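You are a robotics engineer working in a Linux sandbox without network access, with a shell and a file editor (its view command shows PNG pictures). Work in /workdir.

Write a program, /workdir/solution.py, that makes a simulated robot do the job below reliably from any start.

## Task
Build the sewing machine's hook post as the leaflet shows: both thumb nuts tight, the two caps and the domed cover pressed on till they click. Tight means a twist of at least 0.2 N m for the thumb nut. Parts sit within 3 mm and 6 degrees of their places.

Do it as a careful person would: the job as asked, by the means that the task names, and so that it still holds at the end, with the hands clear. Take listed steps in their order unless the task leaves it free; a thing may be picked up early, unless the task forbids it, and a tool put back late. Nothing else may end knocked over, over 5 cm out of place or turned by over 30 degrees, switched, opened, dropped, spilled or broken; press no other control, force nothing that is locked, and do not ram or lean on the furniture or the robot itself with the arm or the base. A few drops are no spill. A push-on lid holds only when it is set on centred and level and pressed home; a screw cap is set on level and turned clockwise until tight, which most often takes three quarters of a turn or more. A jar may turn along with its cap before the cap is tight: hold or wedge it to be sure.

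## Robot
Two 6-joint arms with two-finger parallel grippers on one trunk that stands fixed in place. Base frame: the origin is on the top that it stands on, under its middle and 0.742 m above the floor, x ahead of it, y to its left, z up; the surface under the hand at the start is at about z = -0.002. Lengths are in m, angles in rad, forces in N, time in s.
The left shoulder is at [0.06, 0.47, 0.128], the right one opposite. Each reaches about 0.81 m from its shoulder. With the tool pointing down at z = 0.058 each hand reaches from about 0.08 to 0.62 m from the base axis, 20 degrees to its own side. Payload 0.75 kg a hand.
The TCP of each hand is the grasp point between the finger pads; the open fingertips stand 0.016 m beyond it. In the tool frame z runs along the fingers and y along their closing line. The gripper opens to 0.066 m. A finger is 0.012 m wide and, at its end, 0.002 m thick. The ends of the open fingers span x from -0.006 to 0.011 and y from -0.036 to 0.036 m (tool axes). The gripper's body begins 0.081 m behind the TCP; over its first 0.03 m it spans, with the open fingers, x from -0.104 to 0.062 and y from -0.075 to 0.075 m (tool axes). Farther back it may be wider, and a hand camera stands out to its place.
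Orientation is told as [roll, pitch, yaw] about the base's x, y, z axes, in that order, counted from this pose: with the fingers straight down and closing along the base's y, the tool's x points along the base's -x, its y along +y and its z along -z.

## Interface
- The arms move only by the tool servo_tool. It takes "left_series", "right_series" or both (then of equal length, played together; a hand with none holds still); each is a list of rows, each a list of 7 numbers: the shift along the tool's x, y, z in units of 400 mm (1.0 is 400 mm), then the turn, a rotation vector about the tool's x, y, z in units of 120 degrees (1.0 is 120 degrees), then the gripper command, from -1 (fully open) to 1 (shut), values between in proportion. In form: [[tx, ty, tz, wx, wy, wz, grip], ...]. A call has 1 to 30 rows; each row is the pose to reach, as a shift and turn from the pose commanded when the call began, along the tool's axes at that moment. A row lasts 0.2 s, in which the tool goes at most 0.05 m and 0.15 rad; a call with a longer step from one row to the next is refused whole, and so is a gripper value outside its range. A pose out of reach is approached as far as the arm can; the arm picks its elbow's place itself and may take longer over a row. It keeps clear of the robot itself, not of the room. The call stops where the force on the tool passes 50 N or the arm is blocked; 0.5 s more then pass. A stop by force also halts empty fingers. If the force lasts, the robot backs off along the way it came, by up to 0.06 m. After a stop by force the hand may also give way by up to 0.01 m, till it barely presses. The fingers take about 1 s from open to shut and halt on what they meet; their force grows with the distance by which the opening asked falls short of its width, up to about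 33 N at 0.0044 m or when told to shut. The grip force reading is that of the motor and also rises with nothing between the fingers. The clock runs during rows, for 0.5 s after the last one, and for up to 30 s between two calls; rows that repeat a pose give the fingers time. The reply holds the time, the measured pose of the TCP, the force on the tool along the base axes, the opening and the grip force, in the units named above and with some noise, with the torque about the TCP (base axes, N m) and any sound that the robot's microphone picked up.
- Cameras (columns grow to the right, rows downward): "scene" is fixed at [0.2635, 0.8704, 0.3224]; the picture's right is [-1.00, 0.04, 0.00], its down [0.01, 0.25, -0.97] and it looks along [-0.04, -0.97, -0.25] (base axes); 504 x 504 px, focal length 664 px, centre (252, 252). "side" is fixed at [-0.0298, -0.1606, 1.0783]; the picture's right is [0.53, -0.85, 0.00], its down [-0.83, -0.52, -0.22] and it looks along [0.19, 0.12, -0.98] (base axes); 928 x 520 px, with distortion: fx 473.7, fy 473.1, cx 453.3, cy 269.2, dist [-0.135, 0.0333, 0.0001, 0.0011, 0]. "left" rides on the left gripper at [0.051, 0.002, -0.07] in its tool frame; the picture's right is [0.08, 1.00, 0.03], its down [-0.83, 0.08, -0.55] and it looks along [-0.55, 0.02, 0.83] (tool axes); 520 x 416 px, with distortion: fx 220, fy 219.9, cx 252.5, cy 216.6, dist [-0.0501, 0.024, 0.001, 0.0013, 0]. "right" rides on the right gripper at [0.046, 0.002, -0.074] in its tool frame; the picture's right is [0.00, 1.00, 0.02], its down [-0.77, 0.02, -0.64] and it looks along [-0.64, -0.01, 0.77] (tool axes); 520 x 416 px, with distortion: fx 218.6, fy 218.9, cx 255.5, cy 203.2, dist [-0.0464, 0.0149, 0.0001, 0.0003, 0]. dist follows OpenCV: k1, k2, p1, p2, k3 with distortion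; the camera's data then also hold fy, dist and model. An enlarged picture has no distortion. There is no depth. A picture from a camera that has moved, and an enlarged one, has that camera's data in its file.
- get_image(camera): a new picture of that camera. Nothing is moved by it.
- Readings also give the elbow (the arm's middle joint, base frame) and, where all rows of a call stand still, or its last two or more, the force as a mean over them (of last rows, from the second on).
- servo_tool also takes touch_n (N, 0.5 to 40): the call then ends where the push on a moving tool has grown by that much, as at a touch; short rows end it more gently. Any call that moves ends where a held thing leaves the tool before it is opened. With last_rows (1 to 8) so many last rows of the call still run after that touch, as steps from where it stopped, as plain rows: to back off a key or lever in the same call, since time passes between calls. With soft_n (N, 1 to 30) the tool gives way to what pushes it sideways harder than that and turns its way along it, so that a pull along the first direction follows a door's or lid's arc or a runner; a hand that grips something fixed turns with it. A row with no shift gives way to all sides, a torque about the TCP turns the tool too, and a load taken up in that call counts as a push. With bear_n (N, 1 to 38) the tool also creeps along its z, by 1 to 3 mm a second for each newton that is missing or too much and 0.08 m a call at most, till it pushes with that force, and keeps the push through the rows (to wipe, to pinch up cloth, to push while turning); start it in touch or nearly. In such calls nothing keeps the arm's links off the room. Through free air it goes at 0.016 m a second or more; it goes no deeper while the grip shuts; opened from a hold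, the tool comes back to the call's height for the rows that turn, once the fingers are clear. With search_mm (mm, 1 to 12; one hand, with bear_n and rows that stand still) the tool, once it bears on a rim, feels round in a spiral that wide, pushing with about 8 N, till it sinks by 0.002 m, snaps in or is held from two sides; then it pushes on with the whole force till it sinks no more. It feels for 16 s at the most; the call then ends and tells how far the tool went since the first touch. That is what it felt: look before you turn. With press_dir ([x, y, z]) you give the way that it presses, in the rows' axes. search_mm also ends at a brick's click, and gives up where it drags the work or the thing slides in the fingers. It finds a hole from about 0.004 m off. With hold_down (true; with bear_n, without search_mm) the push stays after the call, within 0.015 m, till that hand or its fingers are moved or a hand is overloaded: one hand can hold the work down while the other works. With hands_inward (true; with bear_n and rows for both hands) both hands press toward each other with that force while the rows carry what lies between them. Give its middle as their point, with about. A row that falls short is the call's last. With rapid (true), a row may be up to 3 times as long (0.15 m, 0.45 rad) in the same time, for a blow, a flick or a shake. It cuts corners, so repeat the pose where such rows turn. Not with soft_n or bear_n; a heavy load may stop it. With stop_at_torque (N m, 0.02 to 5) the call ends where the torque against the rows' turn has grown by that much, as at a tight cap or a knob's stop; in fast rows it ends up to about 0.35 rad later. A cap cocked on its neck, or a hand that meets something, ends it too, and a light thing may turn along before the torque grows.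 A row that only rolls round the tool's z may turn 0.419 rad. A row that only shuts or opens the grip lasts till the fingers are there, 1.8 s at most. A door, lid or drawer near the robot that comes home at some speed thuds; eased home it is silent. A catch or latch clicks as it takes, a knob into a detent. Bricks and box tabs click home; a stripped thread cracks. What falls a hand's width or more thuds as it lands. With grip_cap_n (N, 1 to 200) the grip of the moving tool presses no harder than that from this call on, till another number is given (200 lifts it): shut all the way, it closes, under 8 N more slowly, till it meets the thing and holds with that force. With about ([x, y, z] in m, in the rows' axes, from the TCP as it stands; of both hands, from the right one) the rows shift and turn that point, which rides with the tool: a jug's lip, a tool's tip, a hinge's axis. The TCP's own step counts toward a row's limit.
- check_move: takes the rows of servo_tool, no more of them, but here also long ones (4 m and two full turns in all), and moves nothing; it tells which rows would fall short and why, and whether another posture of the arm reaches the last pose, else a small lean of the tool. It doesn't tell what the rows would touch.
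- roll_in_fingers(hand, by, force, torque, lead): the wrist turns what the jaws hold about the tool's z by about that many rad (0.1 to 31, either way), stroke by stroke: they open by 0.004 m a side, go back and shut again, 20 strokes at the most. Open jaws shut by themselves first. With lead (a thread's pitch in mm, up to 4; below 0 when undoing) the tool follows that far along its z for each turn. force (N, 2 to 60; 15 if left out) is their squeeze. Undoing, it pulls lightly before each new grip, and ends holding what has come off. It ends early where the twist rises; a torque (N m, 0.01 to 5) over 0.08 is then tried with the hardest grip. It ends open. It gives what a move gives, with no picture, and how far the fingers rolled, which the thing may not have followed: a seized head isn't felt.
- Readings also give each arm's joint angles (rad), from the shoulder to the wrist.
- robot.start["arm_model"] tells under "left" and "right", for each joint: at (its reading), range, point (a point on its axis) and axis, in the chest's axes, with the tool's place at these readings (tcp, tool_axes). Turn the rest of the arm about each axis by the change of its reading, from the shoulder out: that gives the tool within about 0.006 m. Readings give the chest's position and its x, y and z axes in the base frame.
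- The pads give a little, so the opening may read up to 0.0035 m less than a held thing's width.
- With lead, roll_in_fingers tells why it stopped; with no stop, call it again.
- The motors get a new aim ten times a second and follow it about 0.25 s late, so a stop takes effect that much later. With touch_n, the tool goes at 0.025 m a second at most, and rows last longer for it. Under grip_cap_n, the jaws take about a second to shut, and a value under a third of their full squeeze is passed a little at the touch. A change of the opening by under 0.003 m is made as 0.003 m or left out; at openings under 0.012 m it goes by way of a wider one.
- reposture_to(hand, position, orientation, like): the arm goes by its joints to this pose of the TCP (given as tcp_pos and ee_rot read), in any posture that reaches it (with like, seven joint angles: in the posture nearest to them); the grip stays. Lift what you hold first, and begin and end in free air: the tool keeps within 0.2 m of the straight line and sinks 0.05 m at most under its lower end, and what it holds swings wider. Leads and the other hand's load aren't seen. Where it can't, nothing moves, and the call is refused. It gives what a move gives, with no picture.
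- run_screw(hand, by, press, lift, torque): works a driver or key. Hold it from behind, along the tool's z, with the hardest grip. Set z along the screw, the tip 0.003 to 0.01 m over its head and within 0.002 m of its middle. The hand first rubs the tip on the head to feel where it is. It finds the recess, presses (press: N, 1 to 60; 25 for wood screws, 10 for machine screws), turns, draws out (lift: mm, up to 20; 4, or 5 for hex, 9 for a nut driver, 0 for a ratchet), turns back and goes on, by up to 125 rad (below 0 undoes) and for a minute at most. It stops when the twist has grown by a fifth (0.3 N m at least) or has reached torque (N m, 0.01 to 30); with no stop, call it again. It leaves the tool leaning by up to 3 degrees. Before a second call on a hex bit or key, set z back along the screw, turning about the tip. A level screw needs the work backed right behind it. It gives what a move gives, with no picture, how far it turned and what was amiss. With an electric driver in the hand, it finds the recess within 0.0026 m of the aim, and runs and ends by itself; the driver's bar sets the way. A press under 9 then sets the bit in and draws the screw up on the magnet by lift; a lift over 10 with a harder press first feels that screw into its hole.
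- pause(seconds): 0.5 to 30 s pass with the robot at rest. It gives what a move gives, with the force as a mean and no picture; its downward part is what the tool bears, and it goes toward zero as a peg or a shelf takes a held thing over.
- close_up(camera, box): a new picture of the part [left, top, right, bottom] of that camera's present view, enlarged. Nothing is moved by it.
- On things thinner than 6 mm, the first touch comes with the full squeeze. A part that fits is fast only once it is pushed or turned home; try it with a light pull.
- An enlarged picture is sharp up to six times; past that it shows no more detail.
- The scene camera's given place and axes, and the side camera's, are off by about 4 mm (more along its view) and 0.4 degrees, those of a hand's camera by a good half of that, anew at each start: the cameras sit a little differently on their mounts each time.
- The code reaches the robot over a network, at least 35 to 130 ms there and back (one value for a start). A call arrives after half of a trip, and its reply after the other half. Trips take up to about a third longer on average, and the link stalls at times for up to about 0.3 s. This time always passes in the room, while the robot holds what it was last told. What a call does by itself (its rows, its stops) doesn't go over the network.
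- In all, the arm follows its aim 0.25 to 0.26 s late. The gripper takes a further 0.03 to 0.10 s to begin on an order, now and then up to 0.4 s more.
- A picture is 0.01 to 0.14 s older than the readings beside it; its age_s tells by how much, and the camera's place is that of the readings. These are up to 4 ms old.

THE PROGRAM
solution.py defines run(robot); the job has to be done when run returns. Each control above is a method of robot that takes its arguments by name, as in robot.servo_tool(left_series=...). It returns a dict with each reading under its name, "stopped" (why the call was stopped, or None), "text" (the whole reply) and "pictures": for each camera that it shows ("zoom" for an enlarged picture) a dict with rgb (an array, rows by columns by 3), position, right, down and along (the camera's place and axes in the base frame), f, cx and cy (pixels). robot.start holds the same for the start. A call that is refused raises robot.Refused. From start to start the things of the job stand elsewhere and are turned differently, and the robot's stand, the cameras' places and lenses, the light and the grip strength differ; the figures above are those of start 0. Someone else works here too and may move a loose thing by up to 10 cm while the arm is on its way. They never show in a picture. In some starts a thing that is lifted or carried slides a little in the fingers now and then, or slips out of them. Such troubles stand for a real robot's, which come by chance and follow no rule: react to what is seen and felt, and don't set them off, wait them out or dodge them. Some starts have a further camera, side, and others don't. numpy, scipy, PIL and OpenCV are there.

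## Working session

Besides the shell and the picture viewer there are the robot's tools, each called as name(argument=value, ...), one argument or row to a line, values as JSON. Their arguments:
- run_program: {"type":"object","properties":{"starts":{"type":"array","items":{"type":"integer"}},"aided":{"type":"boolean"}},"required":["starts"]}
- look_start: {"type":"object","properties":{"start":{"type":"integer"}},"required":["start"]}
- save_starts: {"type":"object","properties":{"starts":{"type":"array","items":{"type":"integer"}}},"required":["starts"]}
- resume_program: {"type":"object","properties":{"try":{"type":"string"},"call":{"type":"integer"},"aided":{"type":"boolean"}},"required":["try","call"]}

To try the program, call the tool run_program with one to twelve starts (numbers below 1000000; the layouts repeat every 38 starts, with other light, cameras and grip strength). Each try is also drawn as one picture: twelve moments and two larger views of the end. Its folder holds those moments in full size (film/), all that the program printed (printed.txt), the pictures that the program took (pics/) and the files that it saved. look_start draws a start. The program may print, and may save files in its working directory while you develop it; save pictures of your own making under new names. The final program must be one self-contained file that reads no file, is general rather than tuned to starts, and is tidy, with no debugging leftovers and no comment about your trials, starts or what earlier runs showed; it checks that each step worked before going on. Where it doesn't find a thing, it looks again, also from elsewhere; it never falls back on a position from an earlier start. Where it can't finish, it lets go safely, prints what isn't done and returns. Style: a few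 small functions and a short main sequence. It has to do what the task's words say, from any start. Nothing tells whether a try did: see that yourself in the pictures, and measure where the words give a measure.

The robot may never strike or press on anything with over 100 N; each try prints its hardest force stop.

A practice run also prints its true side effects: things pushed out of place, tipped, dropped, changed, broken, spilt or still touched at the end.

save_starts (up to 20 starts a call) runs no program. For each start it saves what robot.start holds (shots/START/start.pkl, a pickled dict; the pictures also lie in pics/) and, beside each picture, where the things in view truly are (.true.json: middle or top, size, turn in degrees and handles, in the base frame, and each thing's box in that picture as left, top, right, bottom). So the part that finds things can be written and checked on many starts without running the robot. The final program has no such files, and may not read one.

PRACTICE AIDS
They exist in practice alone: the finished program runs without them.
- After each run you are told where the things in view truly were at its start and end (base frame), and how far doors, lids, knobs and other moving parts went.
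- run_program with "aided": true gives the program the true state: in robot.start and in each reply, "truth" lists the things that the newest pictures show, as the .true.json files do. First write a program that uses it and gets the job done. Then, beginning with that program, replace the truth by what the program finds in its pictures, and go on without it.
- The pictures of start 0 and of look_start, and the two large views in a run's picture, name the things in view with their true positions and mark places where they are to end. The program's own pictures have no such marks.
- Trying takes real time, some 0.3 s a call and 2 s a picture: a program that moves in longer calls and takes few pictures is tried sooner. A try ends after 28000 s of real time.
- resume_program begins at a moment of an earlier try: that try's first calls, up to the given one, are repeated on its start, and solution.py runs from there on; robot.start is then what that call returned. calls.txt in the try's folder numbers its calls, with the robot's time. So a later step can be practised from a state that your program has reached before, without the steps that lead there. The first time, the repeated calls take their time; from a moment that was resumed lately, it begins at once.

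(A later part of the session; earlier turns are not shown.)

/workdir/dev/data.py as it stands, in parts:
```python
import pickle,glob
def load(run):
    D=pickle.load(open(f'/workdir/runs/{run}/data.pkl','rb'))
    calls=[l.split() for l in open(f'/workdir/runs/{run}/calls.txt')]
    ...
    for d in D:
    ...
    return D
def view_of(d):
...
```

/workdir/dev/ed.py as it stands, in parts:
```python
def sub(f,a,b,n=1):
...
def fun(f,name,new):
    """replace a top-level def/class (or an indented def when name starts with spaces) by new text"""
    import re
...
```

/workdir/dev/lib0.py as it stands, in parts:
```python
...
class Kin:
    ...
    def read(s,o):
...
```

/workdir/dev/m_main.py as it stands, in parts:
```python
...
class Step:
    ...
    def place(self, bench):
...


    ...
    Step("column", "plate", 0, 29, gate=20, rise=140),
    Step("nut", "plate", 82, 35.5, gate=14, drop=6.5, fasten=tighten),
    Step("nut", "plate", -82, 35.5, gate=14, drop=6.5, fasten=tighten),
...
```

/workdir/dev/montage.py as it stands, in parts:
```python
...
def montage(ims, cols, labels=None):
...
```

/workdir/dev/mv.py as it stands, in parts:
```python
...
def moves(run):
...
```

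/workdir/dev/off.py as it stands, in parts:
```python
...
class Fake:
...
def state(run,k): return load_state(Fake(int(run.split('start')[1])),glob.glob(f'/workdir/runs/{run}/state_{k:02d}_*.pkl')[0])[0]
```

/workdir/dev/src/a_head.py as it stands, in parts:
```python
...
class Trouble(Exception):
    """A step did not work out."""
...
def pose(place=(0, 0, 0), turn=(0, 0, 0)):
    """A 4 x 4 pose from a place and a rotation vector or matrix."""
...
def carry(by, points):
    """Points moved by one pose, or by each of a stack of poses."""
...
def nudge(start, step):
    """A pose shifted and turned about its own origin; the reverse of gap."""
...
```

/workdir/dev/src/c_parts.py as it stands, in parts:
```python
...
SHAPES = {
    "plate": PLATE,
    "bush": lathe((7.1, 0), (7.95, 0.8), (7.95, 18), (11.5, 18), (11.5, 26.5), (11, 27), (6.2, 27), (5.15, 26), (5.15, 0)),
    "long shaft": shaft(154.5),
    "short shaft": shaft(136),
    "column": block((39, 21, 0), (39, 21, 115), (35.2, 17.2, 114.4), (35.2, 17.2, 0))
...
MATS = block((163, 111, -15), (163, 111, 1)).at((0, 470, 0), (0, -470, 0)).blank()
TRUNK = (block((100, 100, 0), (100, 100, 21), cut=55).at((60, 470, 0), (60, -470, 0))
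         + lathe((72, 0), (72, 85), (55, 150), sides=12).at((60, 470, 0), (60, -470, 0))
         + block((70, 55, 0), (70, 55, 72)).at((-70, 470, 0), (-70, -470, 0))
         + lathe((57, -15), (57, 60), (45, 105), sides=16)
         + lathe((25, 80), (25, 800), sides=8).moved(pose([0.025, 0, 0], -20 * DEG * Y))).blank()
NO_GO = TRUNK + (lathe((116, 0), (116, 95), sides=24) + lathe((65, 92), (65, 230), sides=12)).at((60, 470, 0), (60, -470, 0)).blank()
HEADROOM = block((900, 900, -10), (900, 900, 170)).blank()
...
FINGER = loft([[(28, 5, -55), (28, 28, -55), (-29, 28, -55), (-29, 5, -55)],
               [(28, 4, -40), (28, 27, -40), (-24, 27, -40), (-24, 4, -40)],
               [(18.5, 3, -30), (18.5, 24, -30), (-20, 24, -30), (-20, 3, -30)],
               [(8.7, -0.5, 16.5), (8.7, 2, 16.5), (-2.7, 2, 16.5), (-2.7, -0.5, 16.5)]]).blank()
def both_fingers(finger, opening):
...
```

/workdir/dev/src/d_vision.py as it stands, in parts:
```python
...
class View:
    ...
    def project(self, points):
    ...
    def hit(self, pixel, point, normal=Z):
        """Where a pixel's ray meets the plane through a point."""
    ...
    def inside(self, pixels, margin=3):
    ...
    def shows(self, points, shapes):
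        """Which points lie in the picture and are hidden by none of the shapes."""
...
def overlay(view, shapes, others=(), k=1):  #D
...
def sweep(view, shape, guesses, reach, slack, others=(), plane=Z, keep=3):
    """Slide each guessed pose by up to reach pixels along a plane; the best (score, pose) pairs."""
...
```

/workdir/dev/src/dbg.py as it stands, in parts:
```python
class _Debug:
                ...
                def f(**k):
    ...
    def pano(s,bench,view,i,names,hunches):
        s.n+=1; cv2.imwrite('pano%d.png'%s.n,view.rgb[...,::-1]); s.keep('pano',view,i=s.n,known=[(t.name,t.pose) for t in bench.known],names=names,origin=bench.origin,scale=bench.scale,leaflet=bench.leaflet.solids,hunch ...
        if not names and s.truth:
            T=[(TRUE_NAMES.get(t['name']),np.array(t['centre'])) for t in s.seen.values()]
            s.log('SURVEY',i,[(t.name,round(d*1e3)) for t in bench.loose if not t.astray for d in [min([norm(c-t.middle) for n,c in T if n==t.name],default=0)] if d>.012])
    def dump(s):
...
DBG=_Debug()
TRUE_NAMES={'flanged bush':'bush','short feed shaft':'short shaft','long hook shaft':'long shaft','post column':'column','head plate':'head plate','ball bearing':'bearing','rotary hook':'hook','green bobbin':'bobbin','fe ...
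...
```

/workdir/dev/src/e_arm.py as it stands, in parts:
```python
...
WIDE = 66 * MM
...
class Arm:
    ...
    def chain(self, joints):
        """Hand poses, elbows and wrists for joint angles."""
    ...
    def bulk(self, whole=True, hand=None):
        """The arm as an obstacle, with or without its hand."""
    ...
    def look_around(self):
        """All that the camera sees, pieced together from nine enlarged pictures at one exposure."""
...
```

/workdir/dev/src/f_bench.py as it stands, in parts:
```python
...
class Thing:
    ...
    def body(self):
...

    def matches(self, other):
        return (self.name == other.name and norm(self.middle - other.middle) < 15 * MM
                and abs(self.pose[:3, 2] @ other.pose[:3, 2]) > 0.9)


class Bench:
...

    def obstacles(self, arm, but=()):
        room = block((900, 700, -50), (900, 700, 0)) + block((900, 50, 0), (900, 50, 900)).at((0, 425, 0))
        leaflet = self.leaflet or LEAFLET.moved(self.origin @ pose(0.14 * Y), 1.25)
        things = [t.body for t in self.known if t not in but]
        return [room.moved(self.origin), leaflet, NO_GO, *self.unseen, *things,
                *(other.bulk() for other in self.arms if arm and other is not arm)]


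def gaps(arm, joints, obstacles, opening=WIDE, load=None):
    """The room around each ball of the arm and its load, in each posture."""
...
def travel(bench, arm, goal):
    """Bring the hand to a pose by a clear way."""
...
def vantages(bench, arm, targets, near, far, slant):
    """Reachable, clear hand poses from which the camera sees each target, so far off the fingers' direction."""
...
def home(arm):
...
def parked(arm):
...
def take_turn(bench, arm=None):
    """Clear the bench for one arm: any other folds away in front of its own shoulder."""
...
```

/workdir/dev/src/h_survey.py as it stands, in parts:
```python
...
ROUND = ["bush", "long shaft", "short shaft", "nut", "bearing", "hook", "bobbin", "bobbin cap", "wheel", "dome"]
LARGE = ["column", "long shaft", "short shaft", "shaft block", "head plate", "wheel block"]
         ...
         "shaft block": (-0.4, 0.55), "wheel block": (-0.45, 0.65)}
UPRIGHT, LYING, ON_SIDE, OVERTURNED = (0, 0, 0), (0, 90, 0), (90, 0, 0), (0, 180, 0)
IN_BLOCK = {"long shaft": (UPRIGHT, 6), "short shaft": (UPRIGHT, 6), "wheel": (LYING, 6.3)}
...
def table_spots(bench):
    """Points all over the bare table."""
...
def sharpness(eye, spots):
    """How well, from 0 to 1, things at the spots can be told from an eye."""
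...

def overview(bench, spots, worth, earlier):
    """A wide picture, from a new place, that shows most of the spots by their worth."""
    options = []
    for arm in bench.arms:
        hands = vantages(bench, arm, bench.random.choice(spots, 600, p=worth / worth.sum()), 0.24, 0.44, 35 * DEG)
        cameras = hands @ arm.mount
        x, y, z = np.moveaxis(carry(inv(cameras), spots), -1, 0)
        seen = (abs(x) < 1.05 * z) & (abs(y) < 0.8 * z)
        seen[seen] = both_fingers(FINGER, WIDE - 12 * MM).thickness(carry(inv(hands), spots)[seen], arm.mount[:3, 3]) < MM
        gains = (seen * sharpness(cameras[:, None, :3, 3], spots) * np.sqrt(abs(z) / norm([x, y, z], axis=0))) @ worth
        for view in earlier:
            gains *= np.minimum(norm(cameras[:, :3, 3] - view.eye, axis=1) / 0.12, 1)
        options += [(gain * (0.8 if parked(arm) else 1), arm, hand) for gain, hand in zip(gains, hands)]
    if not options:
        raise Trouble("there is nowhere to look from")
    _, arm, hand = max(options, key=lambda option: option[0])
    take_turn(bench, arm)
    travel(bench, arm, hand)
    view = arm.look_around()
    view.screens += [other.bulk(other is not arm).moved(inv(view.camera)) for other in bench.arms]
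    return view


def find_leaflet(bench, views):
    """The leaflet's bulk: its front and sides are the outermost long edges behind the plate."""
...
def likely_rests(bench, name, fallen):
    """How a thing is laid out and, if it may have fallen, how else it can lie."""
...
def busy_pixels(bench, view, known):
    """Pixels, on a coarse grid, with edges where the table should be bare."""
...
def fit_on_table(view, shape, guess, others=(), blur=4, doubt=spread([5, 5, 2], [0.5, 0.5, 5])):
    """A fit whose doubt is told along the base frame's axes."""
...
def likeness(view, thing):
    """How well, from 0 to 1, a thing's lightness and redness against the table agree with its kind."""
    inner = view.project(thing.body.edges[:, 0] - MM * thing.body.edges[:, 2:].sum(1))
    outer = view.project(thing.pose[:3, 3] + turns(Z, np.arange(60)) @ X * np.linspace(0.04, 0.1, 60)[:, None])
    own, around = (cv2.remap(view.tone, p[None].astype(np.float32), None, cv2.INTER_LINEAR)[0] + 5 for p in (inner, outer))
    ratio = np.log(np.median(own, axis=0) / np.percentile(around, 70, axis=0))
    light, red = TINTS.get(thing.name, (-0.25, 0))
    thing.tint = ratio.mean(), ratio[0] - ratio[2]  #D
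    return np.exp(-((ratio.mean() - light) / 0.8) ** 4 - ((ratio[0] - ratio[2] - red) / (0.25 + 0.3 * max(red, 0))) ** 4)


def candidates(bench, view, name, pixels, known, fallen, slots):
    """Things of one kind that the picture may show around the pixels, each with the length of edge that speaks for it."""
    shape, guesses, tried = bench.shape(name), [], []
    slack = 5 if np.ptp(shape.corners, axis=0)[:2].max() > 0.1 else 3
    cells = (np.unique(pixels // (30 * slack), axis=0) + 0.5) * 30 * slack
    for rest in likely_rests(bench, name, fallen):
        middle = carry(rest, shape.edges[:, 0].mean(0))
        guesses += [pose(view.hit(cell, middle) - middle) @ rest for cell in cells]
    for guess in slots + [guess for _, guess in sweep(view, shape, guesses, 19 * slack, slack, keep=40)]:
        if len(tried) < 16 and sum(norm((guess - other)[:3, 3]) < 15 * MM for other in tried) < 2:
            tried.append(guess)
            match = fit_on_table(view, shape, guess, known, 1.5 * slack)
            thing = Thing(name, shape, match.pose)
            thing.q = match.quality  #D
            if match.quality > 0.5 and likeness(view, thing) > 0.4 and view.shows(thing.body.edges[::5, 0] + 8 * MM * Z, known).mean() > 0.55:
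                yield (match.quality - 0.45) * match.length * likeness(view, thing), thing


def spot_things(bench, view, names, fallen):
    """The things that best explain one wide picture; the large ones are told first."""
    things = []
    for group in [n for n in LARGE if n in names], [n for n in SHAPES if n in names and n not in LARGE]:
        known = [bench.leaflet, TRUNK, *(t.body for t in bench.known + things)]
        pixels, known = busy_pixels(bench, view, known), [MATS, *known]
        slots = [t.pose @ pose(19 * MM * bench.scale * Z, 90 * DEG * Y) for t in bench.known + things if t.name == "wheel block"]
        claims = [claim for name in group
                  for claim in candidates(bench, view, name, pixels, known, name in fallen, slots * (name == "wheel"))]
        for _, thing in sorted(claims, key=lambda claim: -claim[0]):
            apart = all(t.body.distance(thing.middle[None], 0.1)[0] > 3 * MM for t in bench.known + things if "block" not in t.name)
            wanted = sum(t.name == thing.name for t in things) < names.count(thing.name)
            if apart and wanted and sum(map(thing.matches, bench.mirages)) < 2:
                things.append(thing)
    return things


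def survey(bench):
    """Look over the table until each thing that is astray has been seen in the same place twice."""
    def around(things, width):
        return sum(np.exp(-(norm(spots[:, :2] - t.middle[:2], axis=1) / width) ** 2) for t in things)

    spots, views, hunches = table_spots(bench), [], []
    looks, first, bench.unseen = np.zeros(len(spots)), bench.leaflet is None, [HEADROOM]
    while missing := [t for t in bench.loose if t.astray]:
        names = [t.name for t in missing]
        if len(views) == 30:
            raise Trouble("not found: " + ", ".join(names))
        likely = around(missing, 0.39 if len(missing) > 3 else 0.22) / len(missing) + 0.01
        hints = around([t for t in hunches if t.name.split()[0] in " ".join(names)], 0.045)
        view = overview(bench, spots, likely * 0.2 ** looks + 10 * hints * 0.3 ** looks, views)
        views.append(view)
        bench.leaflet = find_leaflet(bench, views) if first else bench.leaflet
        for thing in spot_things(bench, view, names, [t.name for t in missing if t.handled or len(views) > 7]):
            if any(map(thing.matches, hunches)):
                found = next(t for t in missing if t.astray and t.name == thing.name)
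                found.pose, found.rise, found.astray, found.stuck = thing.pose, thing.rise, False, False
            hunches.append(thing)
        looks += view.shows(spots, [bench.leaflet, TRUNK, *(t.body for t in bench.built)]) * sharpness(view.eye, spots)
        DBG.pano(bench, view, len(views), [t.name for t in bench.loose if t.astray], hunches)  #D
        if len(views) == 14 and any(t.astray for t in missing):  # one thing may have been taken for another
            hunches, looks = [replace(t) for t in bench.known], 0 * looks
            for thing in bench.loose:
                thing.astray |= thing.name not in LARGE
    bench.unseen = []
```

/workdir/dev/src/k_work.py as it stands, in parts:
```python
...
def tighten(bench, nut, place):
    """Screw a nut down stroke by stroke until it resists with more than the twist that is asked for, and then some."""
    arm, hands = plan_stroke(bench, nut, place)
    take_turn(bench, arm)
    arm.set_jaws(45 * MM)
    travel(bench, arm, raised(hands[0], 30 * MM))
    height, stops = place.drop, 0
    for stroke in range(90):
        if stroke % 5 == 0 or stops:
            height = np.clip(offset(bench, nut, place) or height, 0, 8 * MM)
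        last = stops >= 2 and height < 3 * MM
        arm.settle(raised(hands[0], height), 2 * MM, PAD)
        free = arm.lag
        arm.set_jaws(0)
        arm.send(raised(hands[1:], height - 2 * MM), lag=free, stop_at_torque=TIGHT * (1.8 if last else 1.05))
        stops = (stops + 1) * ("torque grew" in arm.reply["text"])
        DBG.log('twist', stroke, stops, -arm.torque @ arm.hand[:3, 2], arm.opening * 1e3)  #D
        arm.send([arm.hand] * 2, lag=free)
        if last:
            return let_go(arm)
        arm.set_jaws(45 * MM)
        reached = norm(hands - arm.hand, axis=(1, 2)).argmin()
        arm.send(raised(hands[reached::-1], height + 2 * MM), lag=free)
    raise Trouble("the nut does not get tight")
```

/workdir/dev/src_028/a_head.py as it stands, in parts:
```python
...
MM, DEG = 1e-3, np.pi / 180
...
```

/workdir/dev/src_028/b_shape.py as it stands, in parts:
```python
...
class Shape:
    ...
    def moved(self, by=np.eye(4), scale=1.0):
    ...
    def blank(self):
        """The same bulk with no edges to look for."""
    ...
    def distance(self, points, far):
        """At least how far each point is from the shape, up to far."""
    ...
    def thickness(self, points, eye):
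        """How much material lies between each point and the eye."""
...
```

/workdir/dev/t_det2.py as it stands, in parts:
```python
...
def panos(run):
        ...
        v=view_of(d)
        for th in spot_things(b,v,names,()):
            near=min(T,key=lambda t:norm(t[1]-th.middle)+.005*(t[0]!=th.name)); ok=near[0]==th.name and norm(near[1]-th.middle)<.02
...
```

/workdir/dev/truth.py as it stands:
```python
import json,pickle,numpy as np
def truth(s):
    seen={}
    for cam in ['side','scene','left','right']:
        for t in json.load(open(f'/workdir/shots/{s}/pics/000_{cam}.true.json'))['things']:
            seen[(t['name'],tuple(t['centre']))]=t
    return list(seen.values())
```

```bash
cd /workdir && python3 - <<'E'
exec(open('dev/ed.py').read())
fun('h_survey','overview','''
def overview(bench, spots, worth, earlier):
    """A wide picture, from a new place, that shows most of the spots by their worth."""
    options = []
    for arm, other in bench.arms, bench.arms[::-1]:
        fingers, stands = both_fingers(FINGER, WIDE - 12 * MM), sum(bench.screens(), other.bulk(hand=home(other)))
        for hand in vantages(bench, arm, bench.random.choice(spots, 600, p=worth / worth.sum()), 0.24, 0.44, 35 * DEG)[:90]:
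            eye, (x, y, z) = carry(hand, arm.mount[:3, 3]), carry(inv(hand @ arm.mount), spots).T
            gains = worth * (abs(x) < 1.05 * z) * (abs(y) < 0.8 * z) * sharpness(eye, spots) * np.sqrt(abs(z) / norm([x, y, z], axis=0))
            clear = (stands + fingers.moved(hand) + arm.bulk(False, hand)).thickness(spots[gains > 0], eye) < MM
            novelty = min([1, *(norm(eye - view.eye) / 0.12 for view in earlier[-8:])])
            options.append((gains[gains > 0] @ clear * novelty * (0.8 if parked(arm) else 1), arm, hand))
    if not options:
        raise Trouble("there is nowhere to look from")
    _, arm, hand = max(options, key=lambda option: option[0])
    take_turn(bench, arm)
    travel(bench, arm, hand)
    view = arm.look_around()
    view.screens += [other.bulk(other is not arm).moved(inv(view.camera)) for other in bench.arms]
    return view
''')
sub('f_bench','''    def obstacles(self''','''    def screens(self, but=()):
        """What may stand in a camera's way."""
        return [TRUNK, *filter(None, [self.leaflet]), *(t.body.blank() for t in self.known if t not in but)]

    def obstacles(self''')
sub('f_bench','''    def matches(self''','''    def overlaps(self, other):
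        allowed = -4 * MM if "block" in self.name + other.name else 3 * MM
        return any(a.shape.distance(carry(inv(a.pose), [b.middle]), 0.1)[0] < allowed for a, b in [(self, other), (other, self)])

    def matches(self''')
fun('h_survey','candidates','''
def judge(view, guess, screens, blur):
    """How much a picture speaks for (above 0) or against a thing near a guess, with what length of edge, and the thing as seen."""
    match = fit_on_table(view, guess.shape, guess.pose, [MATS, *screens], blur)
    thing = replace(guess, pose=match.pose)
    merit = match.quality * min(likeness(view, thing) + 0.5, 1) - (0.66 if thing.name == "bobbin cap" else 0.5)
    thing.q = match.quality  #D
    return merit * (view.shows(thing.body.edges[::5, 0] + 8 * MM * Z, screens).mean() > 0.6), match.length, thing


def candidates(bench, view, name, pixels, screens, fallen):
    """What the picture says of the most likely things of one kind around the pixels."""
    shape, guesses, tried = bench.shape(name), [], []
    slack = 5 if np.ptp(shape.corners, axis=0)[:2].max() > 0.1 else 3
    cells = (np.unique(pixels // (30 * slack), axis=0) + 0.5) * 30 * slack
    for rest in likely_rests(bench, name, fallen):
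        middle = carry(rest, shape.edges[:, 0].mean(0))
        guesses += [pose(view.hit(cell, middle) - middle) @ rest for cell in cells]
    for _, guess in sweep(view, shape, guesses, 19 * slack, slack, keep=40):
        if len(tried) < 16 and sum(norm((guess - other)[:3, 3]) < 15 * MM for other in tried) < 2:
            tried.append(guess)
            yield judge(view, Thing(name, shape, guess), screens, 1.5 * slack)
''')
fun('h_survey','spot_things','''
def spot_things(bench, view, names, fallen):
    """The things that best explain one wide picture, the large ones first, and what those suggest."""
    things = []
    for group in [n for n in LARGE if n in names], [n for n in SHAPES if n in names and n not in LARGE]:
        screens = bench.screens() + [t.body for t in things]
        pixels = busy_pixels(bench, view, screens)
        claims = [claim for name in group for claim in candidates(bench, view, name, pixels, screens, name in fallen)]
        for merit, _, thing in sorted(claims, key=lambda claim: -(claim[0] + 0.05) * claim[1]):
            wanted = sum(t.name == thing.name for t in things) <= names.count(thing.name)
            if merit > 0 and wanted and not any(map(thing.overlaps, bench.known + things)):
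                things.append(thing)
    slot, shafts = pose(19 * MM * bench.scale * Z, 90 * DEG * Y), ["long shaft", "short shaft"]
    return (things + [Thing(name, bench.shape(name), t.pose) for t in things if t.name in shafts for name in shafts]
            + [Thing("wheel", bench.shape("wheel"), t.pose @ slot) for t in bench.known + things if t.name == "wheel block"])


def poll(bench, hunches, views):
    """Let each picture that has not yet done so vote on each hunch."""
    for index, view in enumerate(views):
        for hunch, votes in hunches.items():
            if len(votes) == index:
                screens, vote = bench.screens([t for t in bench.loose if t.overlaps(hunch)]), (0, hunch)
                if sharpness(view.eye, hunch.middle) > 0.1 and view.shows(hunch.middle[None] + 8 * MM * Z, screens)[0]:
                    reach = 10 * MM * view.f / norm(view.eye - hunch.middle)
                    guess = sweep(view, hunch.shape, [hunch.pose], reach, 3, screens)[0][1]
                    merit, _, seen = judge(view, replace(hunch, pose=guess), screens, 4.5)
                    vote = max(merit, -0.08), seen
                votes.append(vote)


def settle_on(bench, sought, hunches):
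    """Take for each thing that is sought the best hunch that two pictures support and nothing else claims."""
    for thing in sought:
        thing.astray = True
    for hunch, votes in sorted(hunches.items(), key=lambda item: (item[0].name not in LARGE, -sum(v[0] for v in item[1]))):
        merits, seen = np.array([v[0] for v in votes]), max(votes, key=lambda v: v[0])[1]
        free = not any(map(seen.overlaps, bench.known)) and sum(map(seen.matches, bench.mirages)) < 2
        if free and merits.sum() > 0.18 and (merits > 0).sum() > 1:
            for thing in [t for t in sought if t.astray and t.name == hunch.name][:1]:
                thing.pose, thing.rise, thing.astray, thing.stuck = seen.pose, seen.rise, False, False
''')
fun('h_survey','survey','''
def survey(bench):
    """Look over the table until each thing that is astray has been found."""
    def around(things, width):
        return sum(np.exp(-(norm(spots[:, :2] - t.middle[:2], axis=1) / width) ** 2) for t in things)

    sought, spots, views, hunches = [t for t in bench.loose if t.astray], table_spots(bench), [], {}
    looks, first, bench.unseen = np.zeros(len(spots)), bench.leaflet is None, [HEADROOM]
    likely = around(sought[:1], 0.39 if first else 0.22) + 0.01
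    while names := [t.name for t in sought if t.astray]:
        if len(views) == 24:
            raise Trouble("not found: " + ", ".join(names))
        hints = [h for h, votes in hunches.items() if h.name in names and sum(v[0] for v in votes) > 0]
        views.append(overview(bench, spots, likely * 0.2 ** looks + 10 * around(hints, 0.045) * 0.3 ** looks, views))
        bench.leaflet = find_leaflet(bench, views[:10]) if first else bench.leaflet
        for thing in spot_things(bench, views[-1], names, [t.name for t in sought if t.handled or len(views) > 9]):
            if not any(map(thing.matches, hunches)):
                hunches[thing] = []
        poll(bench, hunches, views)
        settle_on(bench, sought, hunches)
        looks += views[-1].shows(spots, bench.screens()) * sharpness(views[-1].eye, spots)
        DBG.pano(bench, views[-1], len(views), [t.name for t in sought if t.astray], hunches)  #D
    bench.unseen = []
''')
sub('dbg',"hunches=[(t.name,t.pose,getattr(t,'q',0)) for t in hunches]","hunches=[(t.name,t.pose,[round(x[0],2) for x in v]) for t,v in hunches.items()]")
s=open('dev/m_main.py').read().replace('gate=14, drop=6.5','gate=14, drop=9.5'); open('dev/m_main.py','w').write(s)
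sub('k_work','height, stops = place.drop, 0','height, stops = 6 * MM, 0')
E
cat > dev/t_sur.py <<'E'
# replay the stored panos of a run through survey()
__name__='x'; exec(open('/workdir/dev/t_det2.py').read()); exec(open('/workdir/dev/m_main.py').read())
for run in sys.argv[1:]:
    n=int(run.split('start')[1]); b=state(run,0); T=[(TRUE_NAMES[t['name']],np.array(t['centre'])) for t in truth(n) if t['name'] in TRUE_NAMES]
    first=DBG.calls; P=[d for d in panos(run) if d['call']<=first]; it=iter(P); b.leaflet=None; t0=time.time(); H={}
    def overview(*a): return view_of(next(it))
    def pano(bench,v,i,names,h): H.update(h); print(len(names),end=' ')
    DBG.pano=pano
    b.loose=[Thing(t.name,t.shape,b.origin,astray=True) for t in b.loose]
    try: survey(b)
    except StopIteration: pass
    err=lambda t:min([norm(c-t.middle) for n,c in T if n==t.name],default=0)
    print(run,'of',len(P),'%.0fs'%(time.time()-t0),'missing',[t.name for t in b.loose if t.astray],'wrong',[(t.name,round(err(t)*1e3)) for t in b.loose if not t.astray and err(t)>.016])
    for h,v in H.items():
        m=np.array([x[0] for x in v])
        if err(h)>.025 and m.sum()>.08 or err(h)<.016 and m.sum()<.25: print('   ','FALSE' if err(h)>.025 else 'true',h.name,m,flush=True)
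E
(python3 dev/t_sur.py 030_start20 030_start32 030_start30 027_start4 030_start24 > tmp/a.txt 2>&1 &) ; python3 dev/t_sur.py 030_start15 030_start11 030_start9 027_start15 027_start3 027_start21 027_start2 > tmp/b.txt 2>&1; sleep 5; cat tmp/a.txt tmp/b.txt
```

```text
17 13 9 6 4 2 2 2 2 030_start20 of 9 37s missing ['bobbin cap', 'wheel'] wrong []
    true wheel [ 0.18  0.   -0.08 -0.08  0.   -0.08 -0.08 -0.08  0.11]
17 11 8 7 2 2 1 1 1 1 1 030_start32 of 11 41s missing ['bearing'] wrong []
    true wheel [-0.08  0.09 -0.08  0.24  0.1   0.22 -0.   -0.08 -0.08 -0.01 -0.08]
17 14 8 4 2 1 1 1 1 1 1 1 1 0 030_start30 of 14 50s missing [] wrong []
17 9 4 2 0 027_start4 of 5 33s missing [] wrong []
    FALSE long shaft [0.14 0.08 0.   0.14 0.  ]
    true wheel block [-0.03  0.05 -0.    0.02  0.  ]
17 11 8 8 6 4 4 0 030_start24 of 8 46s missing [] wrong []
    true wheel [ 0.05  0.03  0.    0.   -0.08  0.    0.    0.25]
    FALSE short shaft [0.   0.   0.   0.   0.   0.   0.2  0.14]
    FALSE short shaft [ 0.    0.    0.    0.    0.    0.    0.2  -0.02]
17 12 10 5 3 2 2 030_start15 of 7 49s missing ['column', 'wheel'] wrong []
    true column [0.15 0.   0.   0.   0.   0.   0.  ]
    true wheel [-0.08 -0.08  0.17 -0.08  0.    0.16  0.04]
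17 10 9 3 1 0 030_start11 of 7 31s missing [] wrong []
17 9 3 0 030_start9 of 4 30s missing [] wrong []
17 11 8 3 1 1 027_start15 of 6 30s missing ['wheel'] wrong []
    true wheel [-0.08 -0.08 -0.08  0.04 -0.08  0.15]
    FALSE dome [-0.08  0.09  0.    0.    0.    0.08]
17 11 10 5 2 1 1 0 027_start3 of 8 34s missing [] wrong []
    FALSE short shaft [0.   0.   0.03 0.19 0.   0.02 0.   0.  ]
17 10 5 5 3 3 2 1 0 027_start21 of 9 43s missing [] wrong []
17 12 8 6 6 5 5 5 5 5 2 2 2 0 027_start2 of 14 58s missing [] wrong []
    FALSE short shaft [0.   0.   0.   0.   0.   0.   0.   0.   0.   0.   0.11 0.   0.   0.  ]
```

```bash
cd /workdir && cat > /tmp/t.py <<'E'
__name__='x'; exec(open('/workdir/dev/t_det2.py').read())
ims=[];lab=[]
for run in '030_start20 027_start15 027_start4 030_start24'.split():
    b=state(run,0); first=DBG.calls; out={}
    for d in panos(run):
        if d['call']>first: break
        v=view_of(d)
        for t in b.loose:
            if t.name in('wheel','long shaft','short shaft'):
                sc=b.screens([t])
                if sharpness(v.eye,t.middle)>.1 and v.shows(t.middle[None]+.008*Z,sc)[0]:
                    g=sweep(v,t.shape,[t.pose],.01*v.f/norm(v.eye-t.middle),3,sc)[0][1]; m,L,s=judge(v,replace(t,pose=g),sc,4.5)
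                    out.setdefault(t.name,[]).append('q%.2f(%.1f,%.1f)'%(s.q,*s.tint))
                    if m<.03:
                        im=overlay(v,[s.body],sc); ims.append(cv2.resize(cv2.getRectSubPix(im,(110,110),tuple(map(float,v.project(s.middle)))),None,fx=2,fy=2)); lab.append(out[t.name][-1])
    print(run); [print('  ',k,*x) for k,x in sorted(out.items())]
cv2.imwrite('/workdir/tmp/m.png',montage(ims[:15],5,lab))
E
python3 /tmp/t.py
```

```text
030_start20
   long shaft q0.80(-0.3,0.0) q0.81(-0.4,0.1)
   short shaft q0.89(-1.3,0.0) q0.83(-1.3,-0.0) q0.83(-1.2,0.1)
   wheel q0.67(-0.4,0.8) q0.64(-0.8,1.4) q0.64(-0.9,1.4) q0.61(-0.6,1.4) q0.70(-1.1,1.5) q0.71(-0.9,1.2) q0.62(-0.6,1.0)
027_start15
   long shaft q0.70(-0.5,0.3) q0.69(-0.3,0.1) q0.71(-0.5,0.1)
   short shaft q0.86(-1.4,0.1) q0.71(-1.2,0.1)
   wheel q0.24(-0.6,0.6)
027_start4
   long shaft q0.77(-0.2,0.2) q0.79(-0.2,0.1)
   short shaft q0.83(-1.1,0.1) q0.81(-1.0,0.0) q0.81(-1.0,-0.0)
   wheel q0.70(-0.9,1.2) q0.60(-0.5,0.9) q0.71(-1.0,1.3)
030_start24
   long shaft q0.84(-0.6,0.1) q0.79(-0.7,0.2)
   short shaft q0.83(-1.4,0.0) q0.78(-1.4,0.1)
   wheel q0.61(-1.2,1.2) q0.59(-1.1,1.1) q0.58(-1.2,1.4) q0.75(-0.8,1.1)
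```

```bash
cd /workdir && cat > dev/t_tint.py <<'E'
__name__='x'; exec(open('/workdir/dev/t_det2.py').read())
for run in sys.argv[1:]:
    b=state(run,0); first=DBG.calls; R=[]; n=int(run.split('start')[1])%38; T=[(TRUE_NAMES[t['name']],np.array(t['centre'])) for t in truth(n) if t['name'] in TRUE_NAMES]
    for d in panos(run):
        if d['call']>first: break
        v=view_of(d)
        for t in b.loose:
            sc=b.screens([t])
            if min([norm(c-t.middle) for n,c in T if n==t.name],default=0)<.02 and sharpness(v.eye,t.middle)>.1 and v.shows(t.middle[None]+.008*Z,sc)[0]:
                g=sweep(v,t.shape,[t.pose],.01*v.f/norm(v.eye-t.middle),3,sc)[0][1]; m,L,s=judge(v,replace(t,pose=g),sc,4.5)
                if m: R.append((t.name,s.q,*s.tint,m))
    pickle.dump(R,open(f'/workdir/tmp/tint_{run}.pkl','wb'))
E
cat > dev/t_tint2.py <<'E'
import pickle,glob,numpy as np
R=[r for f in glob.glob('/workdir/tmp/tint_*.pkl') for r in pickle.load(open(f,'rb'))]
for n in sorted({r[0] for r in R}):
    a=np.array([r[1:] for r in R if r[0]==n]); g=a[a[:,0]>.55]; P=lambda x:np.percentile(x,[1,10,50,90,99]).round(2)
    print('%-12s'%n,len(a),'q',np.percentile(a[:,0],[10,50]).round(2),'light',P(g[:,1]),'red',P(g[:,2]),'neg',(a[:,3]<0).mean().round(2))
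E
(python3 dev/t_tint.py 030_start{20,32,30,24,15,11,9} &) ; python3 dev/t_tint.py 027_start{4,15,3,21,2,18,11,32}; sleep 8; python3 dev/t_tint2.py
```

```text
bearing      69 q [0.54 0.63] light [-0.75 -0.66 -0.45 -0.15 -0.  ] red [0.11 0.21 0.49 0.63 0.66] neg 0.03
bobbin       77 q [0.64 0.71] light [-0.6  -0.41 -0.13  0.26  0.49] red [-0.17 -0.04  0.01  0.06  0.08] neg 0.0
bobbin cap   57 q [0.51 0.85] light [-1.36 -1.29 -1.1  -0.82 -0.65] red [-0.11 -0.08 -0.06 -0.03 -0.02] neg 0.16
bush         135 q [0.67 0.71] light [-1.09 -1.02 -0.74 -0.21  0.14] red [0.29 0.68 0.99 1.32 1.36] neg 0.05
column       53 q [0.66 0.73] light [-0.76 -0.44 -0.26 -0.14 -0.05] red [-0.01  0.02  0.05  0.08  0.1 ] neg 0.0
dome         69 q [0.4  0.66] light [-0.43 -0.35 -0.23 -0.12  0.07] red [-0.02 -0.02  0.    0.04  0.06] neg 0.22
head plate   68 q [0.63 0.7 ] light [-0.82 -0.68 -0.55  0.01  0.2 ] red [-0.39 -0.37 -0.35 -0.29 -0.27] neg 0.01
hook         62 q [0.56 0.66] light [-0.43 -0.41 -0.22  0.13  0.19] red [-0.13 -0.06  0.01  0.05  0.08] neg 0.05
long shaft   40 q [0.66 0.75] light [-0.65 -0.5  -0.34 -0.2  -0.16] red [-0.02  0.02  0.11  0.16  0.18] neg 0.0
needle cap   66 q [0.61 0.71] light [-0.51 -0.35 -0.11  0.16  0.37] red [-0.09 -0.03  0.01  0.04  0.09] neg 0.02
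nut          134 q [0.68 0.73] light [-1.77 -1.69 -1.41 -0.98 -0.74] red [-0.11 -0.09 -0.06 -0.02 -0.  ] neg 0.0
shaft block  54 q [0.72 0.85] light [-0.59 -0.53 -0.41 -0.21 -0.12] red [0.31 0.44 0.59 0.74 0.77] neg 0.0
short shaft  45 q [0.69 0.81] light [-1.44 -1.36 -1.21 -1.05 -0.89] red [-0.11 -0.06  0.03  0.14  0.2 ] neg 0.0
wheel        86 q [0.59 0.67] light [-1.29 -1.19 -0.91 -0.55 -0.36] red [0.77 0.86 1.18 1.47 1.62] neg 0.29
wheel block  6 q [0.72 0.77] light [-0.7  -0.68 -0.62 -0.57 -0.57] red [0.64 0.64 0.67 0.7  0.71] neg 0.0
```

```bash
cd /workdir && python3 - <<'E'
exec(open('dev/ed.py').read())
s=open('dev/src/h_survey.py').read(); a=s.index('TINTS = '); b=s.index('UPRIGHT, LYING')
s=s[:a]+'''TINTS = {"nut": (-1.35, -0.05), "bobbin cap": (-1.05, -0.05), "short shaft": (-1.45, 0.05), "long shaft": (-0.1, 0.1),
         "head plate": (-0.35, -0.35), "bush": (-0.6, 0.95), "bearing": (-0.4, 0.45), "wheel": (-0.85, 1.2),
         "shaft block": (-0.4, 0.55), "wheel block": (-0.45, 0.65)}
'''+s[b:]; open('dev/src/h_survey.py','w').write(s)
sub('h_survey','(-0.25, 0))','(-0.15, 0))')
sub('h_survey','''                screens, vote = bench.screens([t for t in bench.loose if t.overlaps(hunch)]), (0, hunch)
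                if sharpness(view.eye, hunch.middle) > 0.1 and view.shows(hunch.middle[None] + 8 * MM * Z, screens)[0]:
                    reach = 10 * MM * view.f / norm(view.eye - hunch.middle)
                    guess = sweep(view, hunch.shape, [hunch.pose], reach, 3, screens)[0][1]
                    merit, _, seen = judge(view, replace(hunch, pose=guess), screens, 4.5)
                    vote = max(merit, -0.08), seen
                votes.append(vote)
''','''                votes.append(vote(bench, view, hunch))
''')
sub('h_survey','def poll(','''def vote(bench, view, hunch):
    """How much a picture speaks for a hunch that came from another one, and the thing as it shows there."""
    if sharpness(view.eye, hunch.middle) < 0.1 or not view.inside(view.project(hunch.middle)):
        return 0, hunch
    screens = bench.screens([t for t in bench.loose if t.overlaps(hunch)])
    guesses = [nudge(hunch.pose, np.r_[0, 0, 0, Z * a * DEG]) for a in (0, -6, 6)]
    guess = sweep(view, hunch.shape, guesses, 10 * MM * view.f / norm(view.eye - hunch.middle), 3)[0][1]
    merit, _, seen = judge(view, replace(hunch, pose=guess), screens, 4.5)
    return max(merit, -0.08), seen


def poll(''')
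fun('f_bench','    matches','''
    def matches(self, other):
        cosines = (self.pose * other.pose)[:3, 2 * (self.name in ROUND):3].sum(0)
        return self.name == other.name and norm(self.middle - other.middle) < 12 * MM and cosines.min() > 0.97
''')
E
(python3 dev/t_sur.py 030_start20 030_start32 030_start30 027_start4 030_start24 027_start18 > tmp/a.txt 2>&1 &) ; python3 dev/t_sur.py 030_start15 030_start11 030_start9 027_start15 027_start3 027_start21 027_start2 > tmp/b.txt 2>&1; sleep 5; cat tmp/a.txt tmp/b.txt; dev/sk 030_start9 4 4;  dev/sk 030_start9 11 14; dev/sk 030_start15 0 14 | grep -B1 -A1 '<stop'; dev/sk 030_start32 0 14 | grep -B1 -A1 'stopped'
```

```text
17 13 8 5 3 1 1 1 1 030_start20 of 9 38s missing ['bobbin cap'] wrong []
17 11 8 6 2 2 1 1 1 1 1 030_start32 of 11 45s missing ['bearing'] wrong []
17 14 8 4 2 1 1 1 1 1 1 1 1 0 030_start30 of 14 52s missing [] wrong []
17 9 4 2 0 027_start4 of 5 33s missing [] wrong []
    true wheel block [-0.08 -0.08 -0.    0.07  0.  ]
    true dome [-0.08 -0.    0.16 -0.    0.14]
17 11 8 8 6 4 4 0 030_start24 of 8 46s missing [] wrong []
    FALSE short shaft [ 0.   -0.    0.   -0.    0.   -0.    0.02  0.07]
17 9 5 4 3 1 0 027_start18 of 9 42s missing [] wrong []
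17 12 10 4 1 1 1 030_start15 of 7 50s missing ['column'] wrong []
    true column [ 0.15  0.    0.    0.   -0.    0.    0.  ]
    FALSE dome [ 0.08  0.    0.    0.    0.13 -0.   -0.08]
    true column [ 0.15  0.    0.    0.   -0.    0.    0.  ]
17 10 9 3 1 0 030_start11 of 7 33s missing [] wrong []
17 8 3 0 030_start9 of 4 30s missing [] wrong []
    FALSE dome [ 0.    0.08  0.   -0.  ]
17 11 7 2 0 027_start15 of 6 28s missing [] wrong []
17 11 9 5 2 1 1 0 027_start3 of 8 35s missing [] wrong []
17 10 5 5 3 3 2 1 0 027_start21 of 9 43s missing [] wrong []
17 12 8 6 6 5 5 5 5 5 2 2 2 0 027_start2 of 14 58s missing [] wrong []

280 plan column 1.286 via 0 left 0 lean -30 pre0.71 pre0.69 w41.0/41.0 <stopped in row 13 (left hand): the held thing left the tool; the commanded pose > !!293 the column has slipped out of the fingers  <WHERE [('column', [439.0, 174.0, 55.0], 0, -111.0)]> <SURVEY 2 []>
325 plan column 1.767 via 0 left 0 lean -30 pre0.72 pre0.79 w41.0/41.0 A(0.00 0.0,0.0,0.0) L(0.75 x1.1 z2.6 r-28) 20.6:-4 20.6:-2 17.3:-2 14.5:0 13.3:-1 11.9:-2 8.9:-1 4.0:0 0.5:1 -1.1:3 -1.2:10(-0,2) A(0.69 0.1,-2.2,0.2) =-0.8 @368
      C(0.69 -1.2) <ABSENT> A(0.49 0.6,-2.5,-0.5) C(0.00 0.0)

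957 plan bobbin cap 1.367 via 0 right 1 lean -30 pre0.86 pre0.81 w0.0/26.4 !!967 the fingers missed the bobbin cap  <WHERE [('bobbin cap', [280.0, -281.0, 2.0], 0, -125.0)]>
976 plan bobbin cap 1.399 via 0 right 1 lean -30 pre0.16 !!980 the bobbin cap is not where it was  <WHERE [('bobbin cap', [280.0, -281.0, 2.0], 0, -125.0)]> <SURVEY 3 []>
1023 plan bobbin cap 1.666 via 0 right 1 lean -30 pre0.85 pre0.87 w25.2/26.4 L(0.78 x0.6 z1.9 r39) 8.2:4 5.0:3 4.1:3 2.4:4 0.1:2 0.0:7 0.1:10 -0.0:14 -0.1:16 <heard : snap> -1.1:18 A(0.68 -2.5,-0.2,-0.8) L(0.78 x-0.1 z-0.2 r-39) =-0.2 @1056
      <ABSENT> A(0.66 -2.4,-0.4,0.1) C(0.19 -1.6)
1060 plan wheel 1.052 via 0 left 0 lean 30 pre0.79 pre0.85 w4.7/5.9 L(0.84 x-1.1 z2.2 r0) A(0.65 -0.3,-3.5,0.2) L(0.85 x0.6 z-2.0 r-1) A(0.66 -0.1,-3.6,0.4) 12.5:4 10.1:2 8.1:5 5.8:2 2.6:3 0.9:2 0.8:7 0.7:8 0.6:11 0.5:20 A(0.73 1.6,-3.9,-0.1) =1.8 @1098
      A(0.55 1.5,-2.5,-1.0) C(0.71 0.7) <ABSENT> A(0.61 1.6,-2.3,-1.2) C(0.31 -2.8)
1103 plan needle cap 1.634 via 0 left 0 lean 15 pre0.83 pre0.84 w34.2/35.2 15.7:-2 16.2:1 14.5:4(0,2) 11.8:3 6.4:2 3.9:3 -0.4:4 -0.4:11 -0.5:13 -0.6:13 -0.7:20 <heard : snap> -1.9:20 =-2.0 @1143
      <ABSENT> C(0.25 -4.4)
1147 plan dome 1.88 via 0 right 2 lean -45 pre0.71 pre0.72 w39.2/40.6 <stopped in row 12 (right hand): the held thing left the tool; the commanded pose> !!1161 the dome has slipped out of the fingers  <WHERE [('dome', [315.0, -171.0, 19.0], 90, 64.0)]> <SURVEY 3 []>
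1207 plan dome 2.434 via 0 right 2 lean 60 pre0.74 pre0.80 w40.0/40.6 40.3:2 37.5:2 34.8:2 33.0:2 30.2:3 25.8:2(2,-0) 24.3:3 21.3:2 17.9:2 15.0:3 11.7:3 8.3:2 6.4:2 3.4:2 2.3:5 2.2:6 <heard : snap> 1.1:7 A(0.62 -1.1,2.3,-1.1) =2.7 @1247
     
      C(0.68 -0.6) <ABSENT> C(0.26 -0.8)
968 plan bearing 1.885 via 0 left 0 lean -30 pre0.87 pre0.87 <stopped in row 6 (left hand): the force on the tool passed its limit at 54 N (th> !!994 the hand was stopped short  <WHERE [('bearing', [335.0, -65.0, -5.0], 0, 88.0)]>
1003 plan bearing 2.155 via 0 right 1 lean -30 pre0.89 pre0.88 w21.8/23.3 17.5:-2 17.1:3 13.3:4 13.1:0 13.1:7 13.1:9 13.0:11 13.0:6 12.9:12 =13.2 @1041
      C(0.81 12.9)
1045 plan press 0.9623 0 -15 tip z [np.float64(9.752883642694009), np.float64(7.423512236771321)] 7.424 C(0.85 13.3) 15.4:0 14.3:3 13.3:10 12.2:10(-1,1) 11.8:11 12.0:14 11.9:18 9.8:21(1,-2) 9.6:32 9.4:31 5.3:31(1,-2) 0.9:33 <stopped in row 8 (left hand): the force on the tool passed its limit at 50 N (th> <pressed False 16.3> C(0.87 1.1) <ABSENT> C(0.16 -5.8)
1075 plan hook 1.035 via 0 left 0 lean -15 pre0.81 pre0.84 w32.6/33.9 8.4:1 5.1:2 2.1:2 0.0:3 -0.4:9 -0.4:10(-1,1) =-0.3 @1103
2014 plan press 0.6742 1 0 tip z [np.float64(6.839611449048384), np.float64(6.839611449048384)] 6.84 C(0.83 2.6) 6.6:3 3.5:3 2.4:6 0.3:11 0.3:14 0.3:14 0.2:18 0.1:25 0.2:29 0.1:34 -0.3:36 -0.3:41 <pressed False 14.8> A(0.63 -2.2,-0.1,-0.3) C(0.84 1.3) <ABSENT> A(0.72 -2.3,-0.1,-0.4) C(0.27 -3.3)
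2040 plan hook 3.432 via 0 left 0 lean 45 <(row 7: the arm would meet the robot's body; short by 0.003 > !!2045 the hand was stopped short  <WHERE [('hook', [-19.0, 364.0, 6.0], 0, 130.0)]>
2051 plan hook 5.315 via 0 left 0 lean 45 <(row 1: the arm would meet the robot's body; short by 0.001 > <(row 1: the arm would meet the robot's body; short by 0.001 > <(row 1: the arm would meet the robot's body; short by 0.001 > !!2054 the arm was stopped on its way  <WHERE [('hook', [-19.0, 364.0, 6.0], 0, 130.0)]>
2060 plan hook 7.176 via 0 left 0 lean 45 <(row 1: the arm would meet the robot's body; short by 0.003 > pre0.83 pre0.85 w30.2/31.3 <(row 8: the arm would meet the robot's body; short by 0.007 > 8.4:2 7.4:3 3.7:3 1.0:4 -0.1:9 -0.1:9 -0.2:8 -0.2:13 =0.2 @2091
```

```bash
cd /workdir && dev/lg 030_start15 975 995 | cut -c1-170 | tail -24; echo; dev/lg 030_start32 2040 2075 'row|plan|pre' | cut -c1-200; python3 - <<'E'
exec(open('/workdir/dev/off.py').read())
M=pickle.load(open('/workdir/runs/030_start32/moves.pkl','rb')); b=state('030_start32',9); a=b.arms[0]
for m in M:
    if 2041<=m['call']<=2070 and m['side']=='left':
        h=a.chain(m['aim'])[0]; g=gaps(a,m['aim'],[NO_GO]); print(m['call'],m['aim'],h[:3,3]*1e3,h[:3,2],'%.0f'%(g.min()*1e3),g.argmin())
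E
```

```text
980 pre bearing 0.8652 [0.9 0.8 0.1 -0.9 5.4 42.0]
989 pre bearing 0.8709 [-0.4 -0.0 -0.1 2.6 1.8 -103.8]
994 l 6 [336.9 -58.5 14.7] F [-2.5 3.7 0.1] T [-0.14, 0.04, -0.0] w 35.2 0 stops so far: 1, the hardest at 54 N stopped in row 6 (left hand): the force on the tool passed
994 TROUBLE the hand was stopped short [' arm.settle(raised(thing.pose @ hold, 15 * MM), 2 * MM, PAD)', ' ~~~~~~~~~~^^^^^^^^^^^^^^^^^^^^^^^^^^^^^^^^^^^^^^^^^^^^^^^^^', ' 

2040 plan hook 3.432 via 0 left 0 lean 45
2045 l 7 [-26.5 362.2 50.8] F [-2.7 -4.3 -1.6] T [0.19, -0.17, -0.0] w 65.5 0.1 left hand out of reach, approached as far as the arm can: row 7 (row 7: the arm would meet the robot's body; short by 0.
2051 plan hook 5.315 via 0 left 0 lean 45
2052 l 5 [-26.9 362.6 50.7] F [-2.5 -3.2 -2.2] T [-0.07, 0.01, -0.0] w 65.5 0.1 left hand out of reach, approached as far as the arm can: row 1 (row 1: the arm would meet the robot's body; short by 0.
2053 l 5 [-26.9 362.6 50.7] F [-2.9 -3.9 -1.3] T [-0.07, 0.02, -0.0] w 65.5 0 left hand out of reach, approached as far as the arm can: row 1 (row 1: the arm would meet the robot's body; short by 0.00
2054 l 5 [-26.9 362.6 50.7] F [-3.2 -4.2 -1.2] T [-0.08, 0.05, -0.0] w 65.5 0.1 left hand out of reach, approached as far as the arm can: row 1 (row 1: the arm would meet the robot's body; short by 0.
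2060 plan hook 7.176 via 0 left 0 lean 45
2061 l 3 [-26.9 362.6 50.7] F [-2.5 -3.7 -0.4] T [-0.06, 0.02, -0.0] w 65.5 0.1 left hand out of reach, approached as far as the arm can: row 1 (row 1: the arm would meet the robot's body; short by 0.
2062 pre hook 0.8291 [-0.7 -3.1 1.6 -2.2 -2.9 -98.9]
2064 pre hook 0.8462 [0.1 -0.1 0.1 -3.2 0.8 -82.2]
2071 l 13 [-24.1 362.2 30.4] F [-2.3 -4.7 -9.2] T [-0.26, 0.15, -0.0] w 30.2 33.1 left hand out of reach, approached as far as the arm can: row 8 (row 8: the arm would meet the robot's body; short by 
2043 [-1.91 -1.39  2.09 -0.06  1.53 -0.01] [ -6.09 321.12  78.21] [ 0.15  0.6  -0.79] 31 4
2044 [-2.27 -1.3   2.16 -0.05  1.49 -0.01] [-35.26 371.64  52.1 ] [ 0.42  0.57 -0.71] 5 4
2045 [-2.26 -1.3   2.17 -0.05  1.5  -0.02] [-33.5 374.   53.4] [ 0.41  0.58 -0.7 ] 2 4
2052 [-2.26 -1.3   2.17 -0.06  1.5  -0.03] [-34.  374.4  53.4] [ 0.41  0.59 -0.7 ] 1 4
2053 [-2.26 -1.3   2.17 -0.06  1.5  -0.03] [-34.  374.4  53.4] [ 0.41  0.59 -0.7 ] 1 4
2054 [-2.26 -1.3   2.17 -0.06  1.5  -0.03] [-34.  374.4  53.4] [ 0.41  0.59 -0.7 ] 1 4
2061 [-2.26 -1.3   2.17 -0.06  1.5  -0.03] [-34.  374.4  53.4] [ 0.41  0.59 -0.7 ] 1 4
2063 [-2.26 -1.24  2.18 -0.05  1.42 -0.03] [-33.86 373.18  35.02] [ 0.41  0.58 -0.7 ] 2 4
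2065 [-2.26 -1.21  2.19 -0.05  1.39 -0.04] [-32.98 373.75  26.41] [ 0.42  0.58 -0.7 ] 1 4
2066 [-2.26 -1.2   2.19 -0.05  1.39 -0.04] [-32.65 374.06  24.66] [ 0.42  0.58 -0.7 ] 1 4
2067 [-2.26 -1.16  2.19 -0.05  1.34 -0.04] [-32.36 373.87  11.77] [ 0.42  0.58 -0.7 ] 1 4
2068 [-2.26 -1.16  2.19 -0.05  1.33 -0.04] [-32.25 374.02  10.27] [ 0.42  0.58 -0.7 ] 1 4
2069 [-2.26 -1.15  2.19 -0.05  1.33 -0.04] [-32.3  374.09   9.49] [ 0.42  0.58 -0.7 ] 1 4
2070 [-2.26 -1.15  2.19 -0.05  1.33 -0.04] [-32.3  374.09   9.49] [ 0.42  0.58 -0.7 ] 1 4
```

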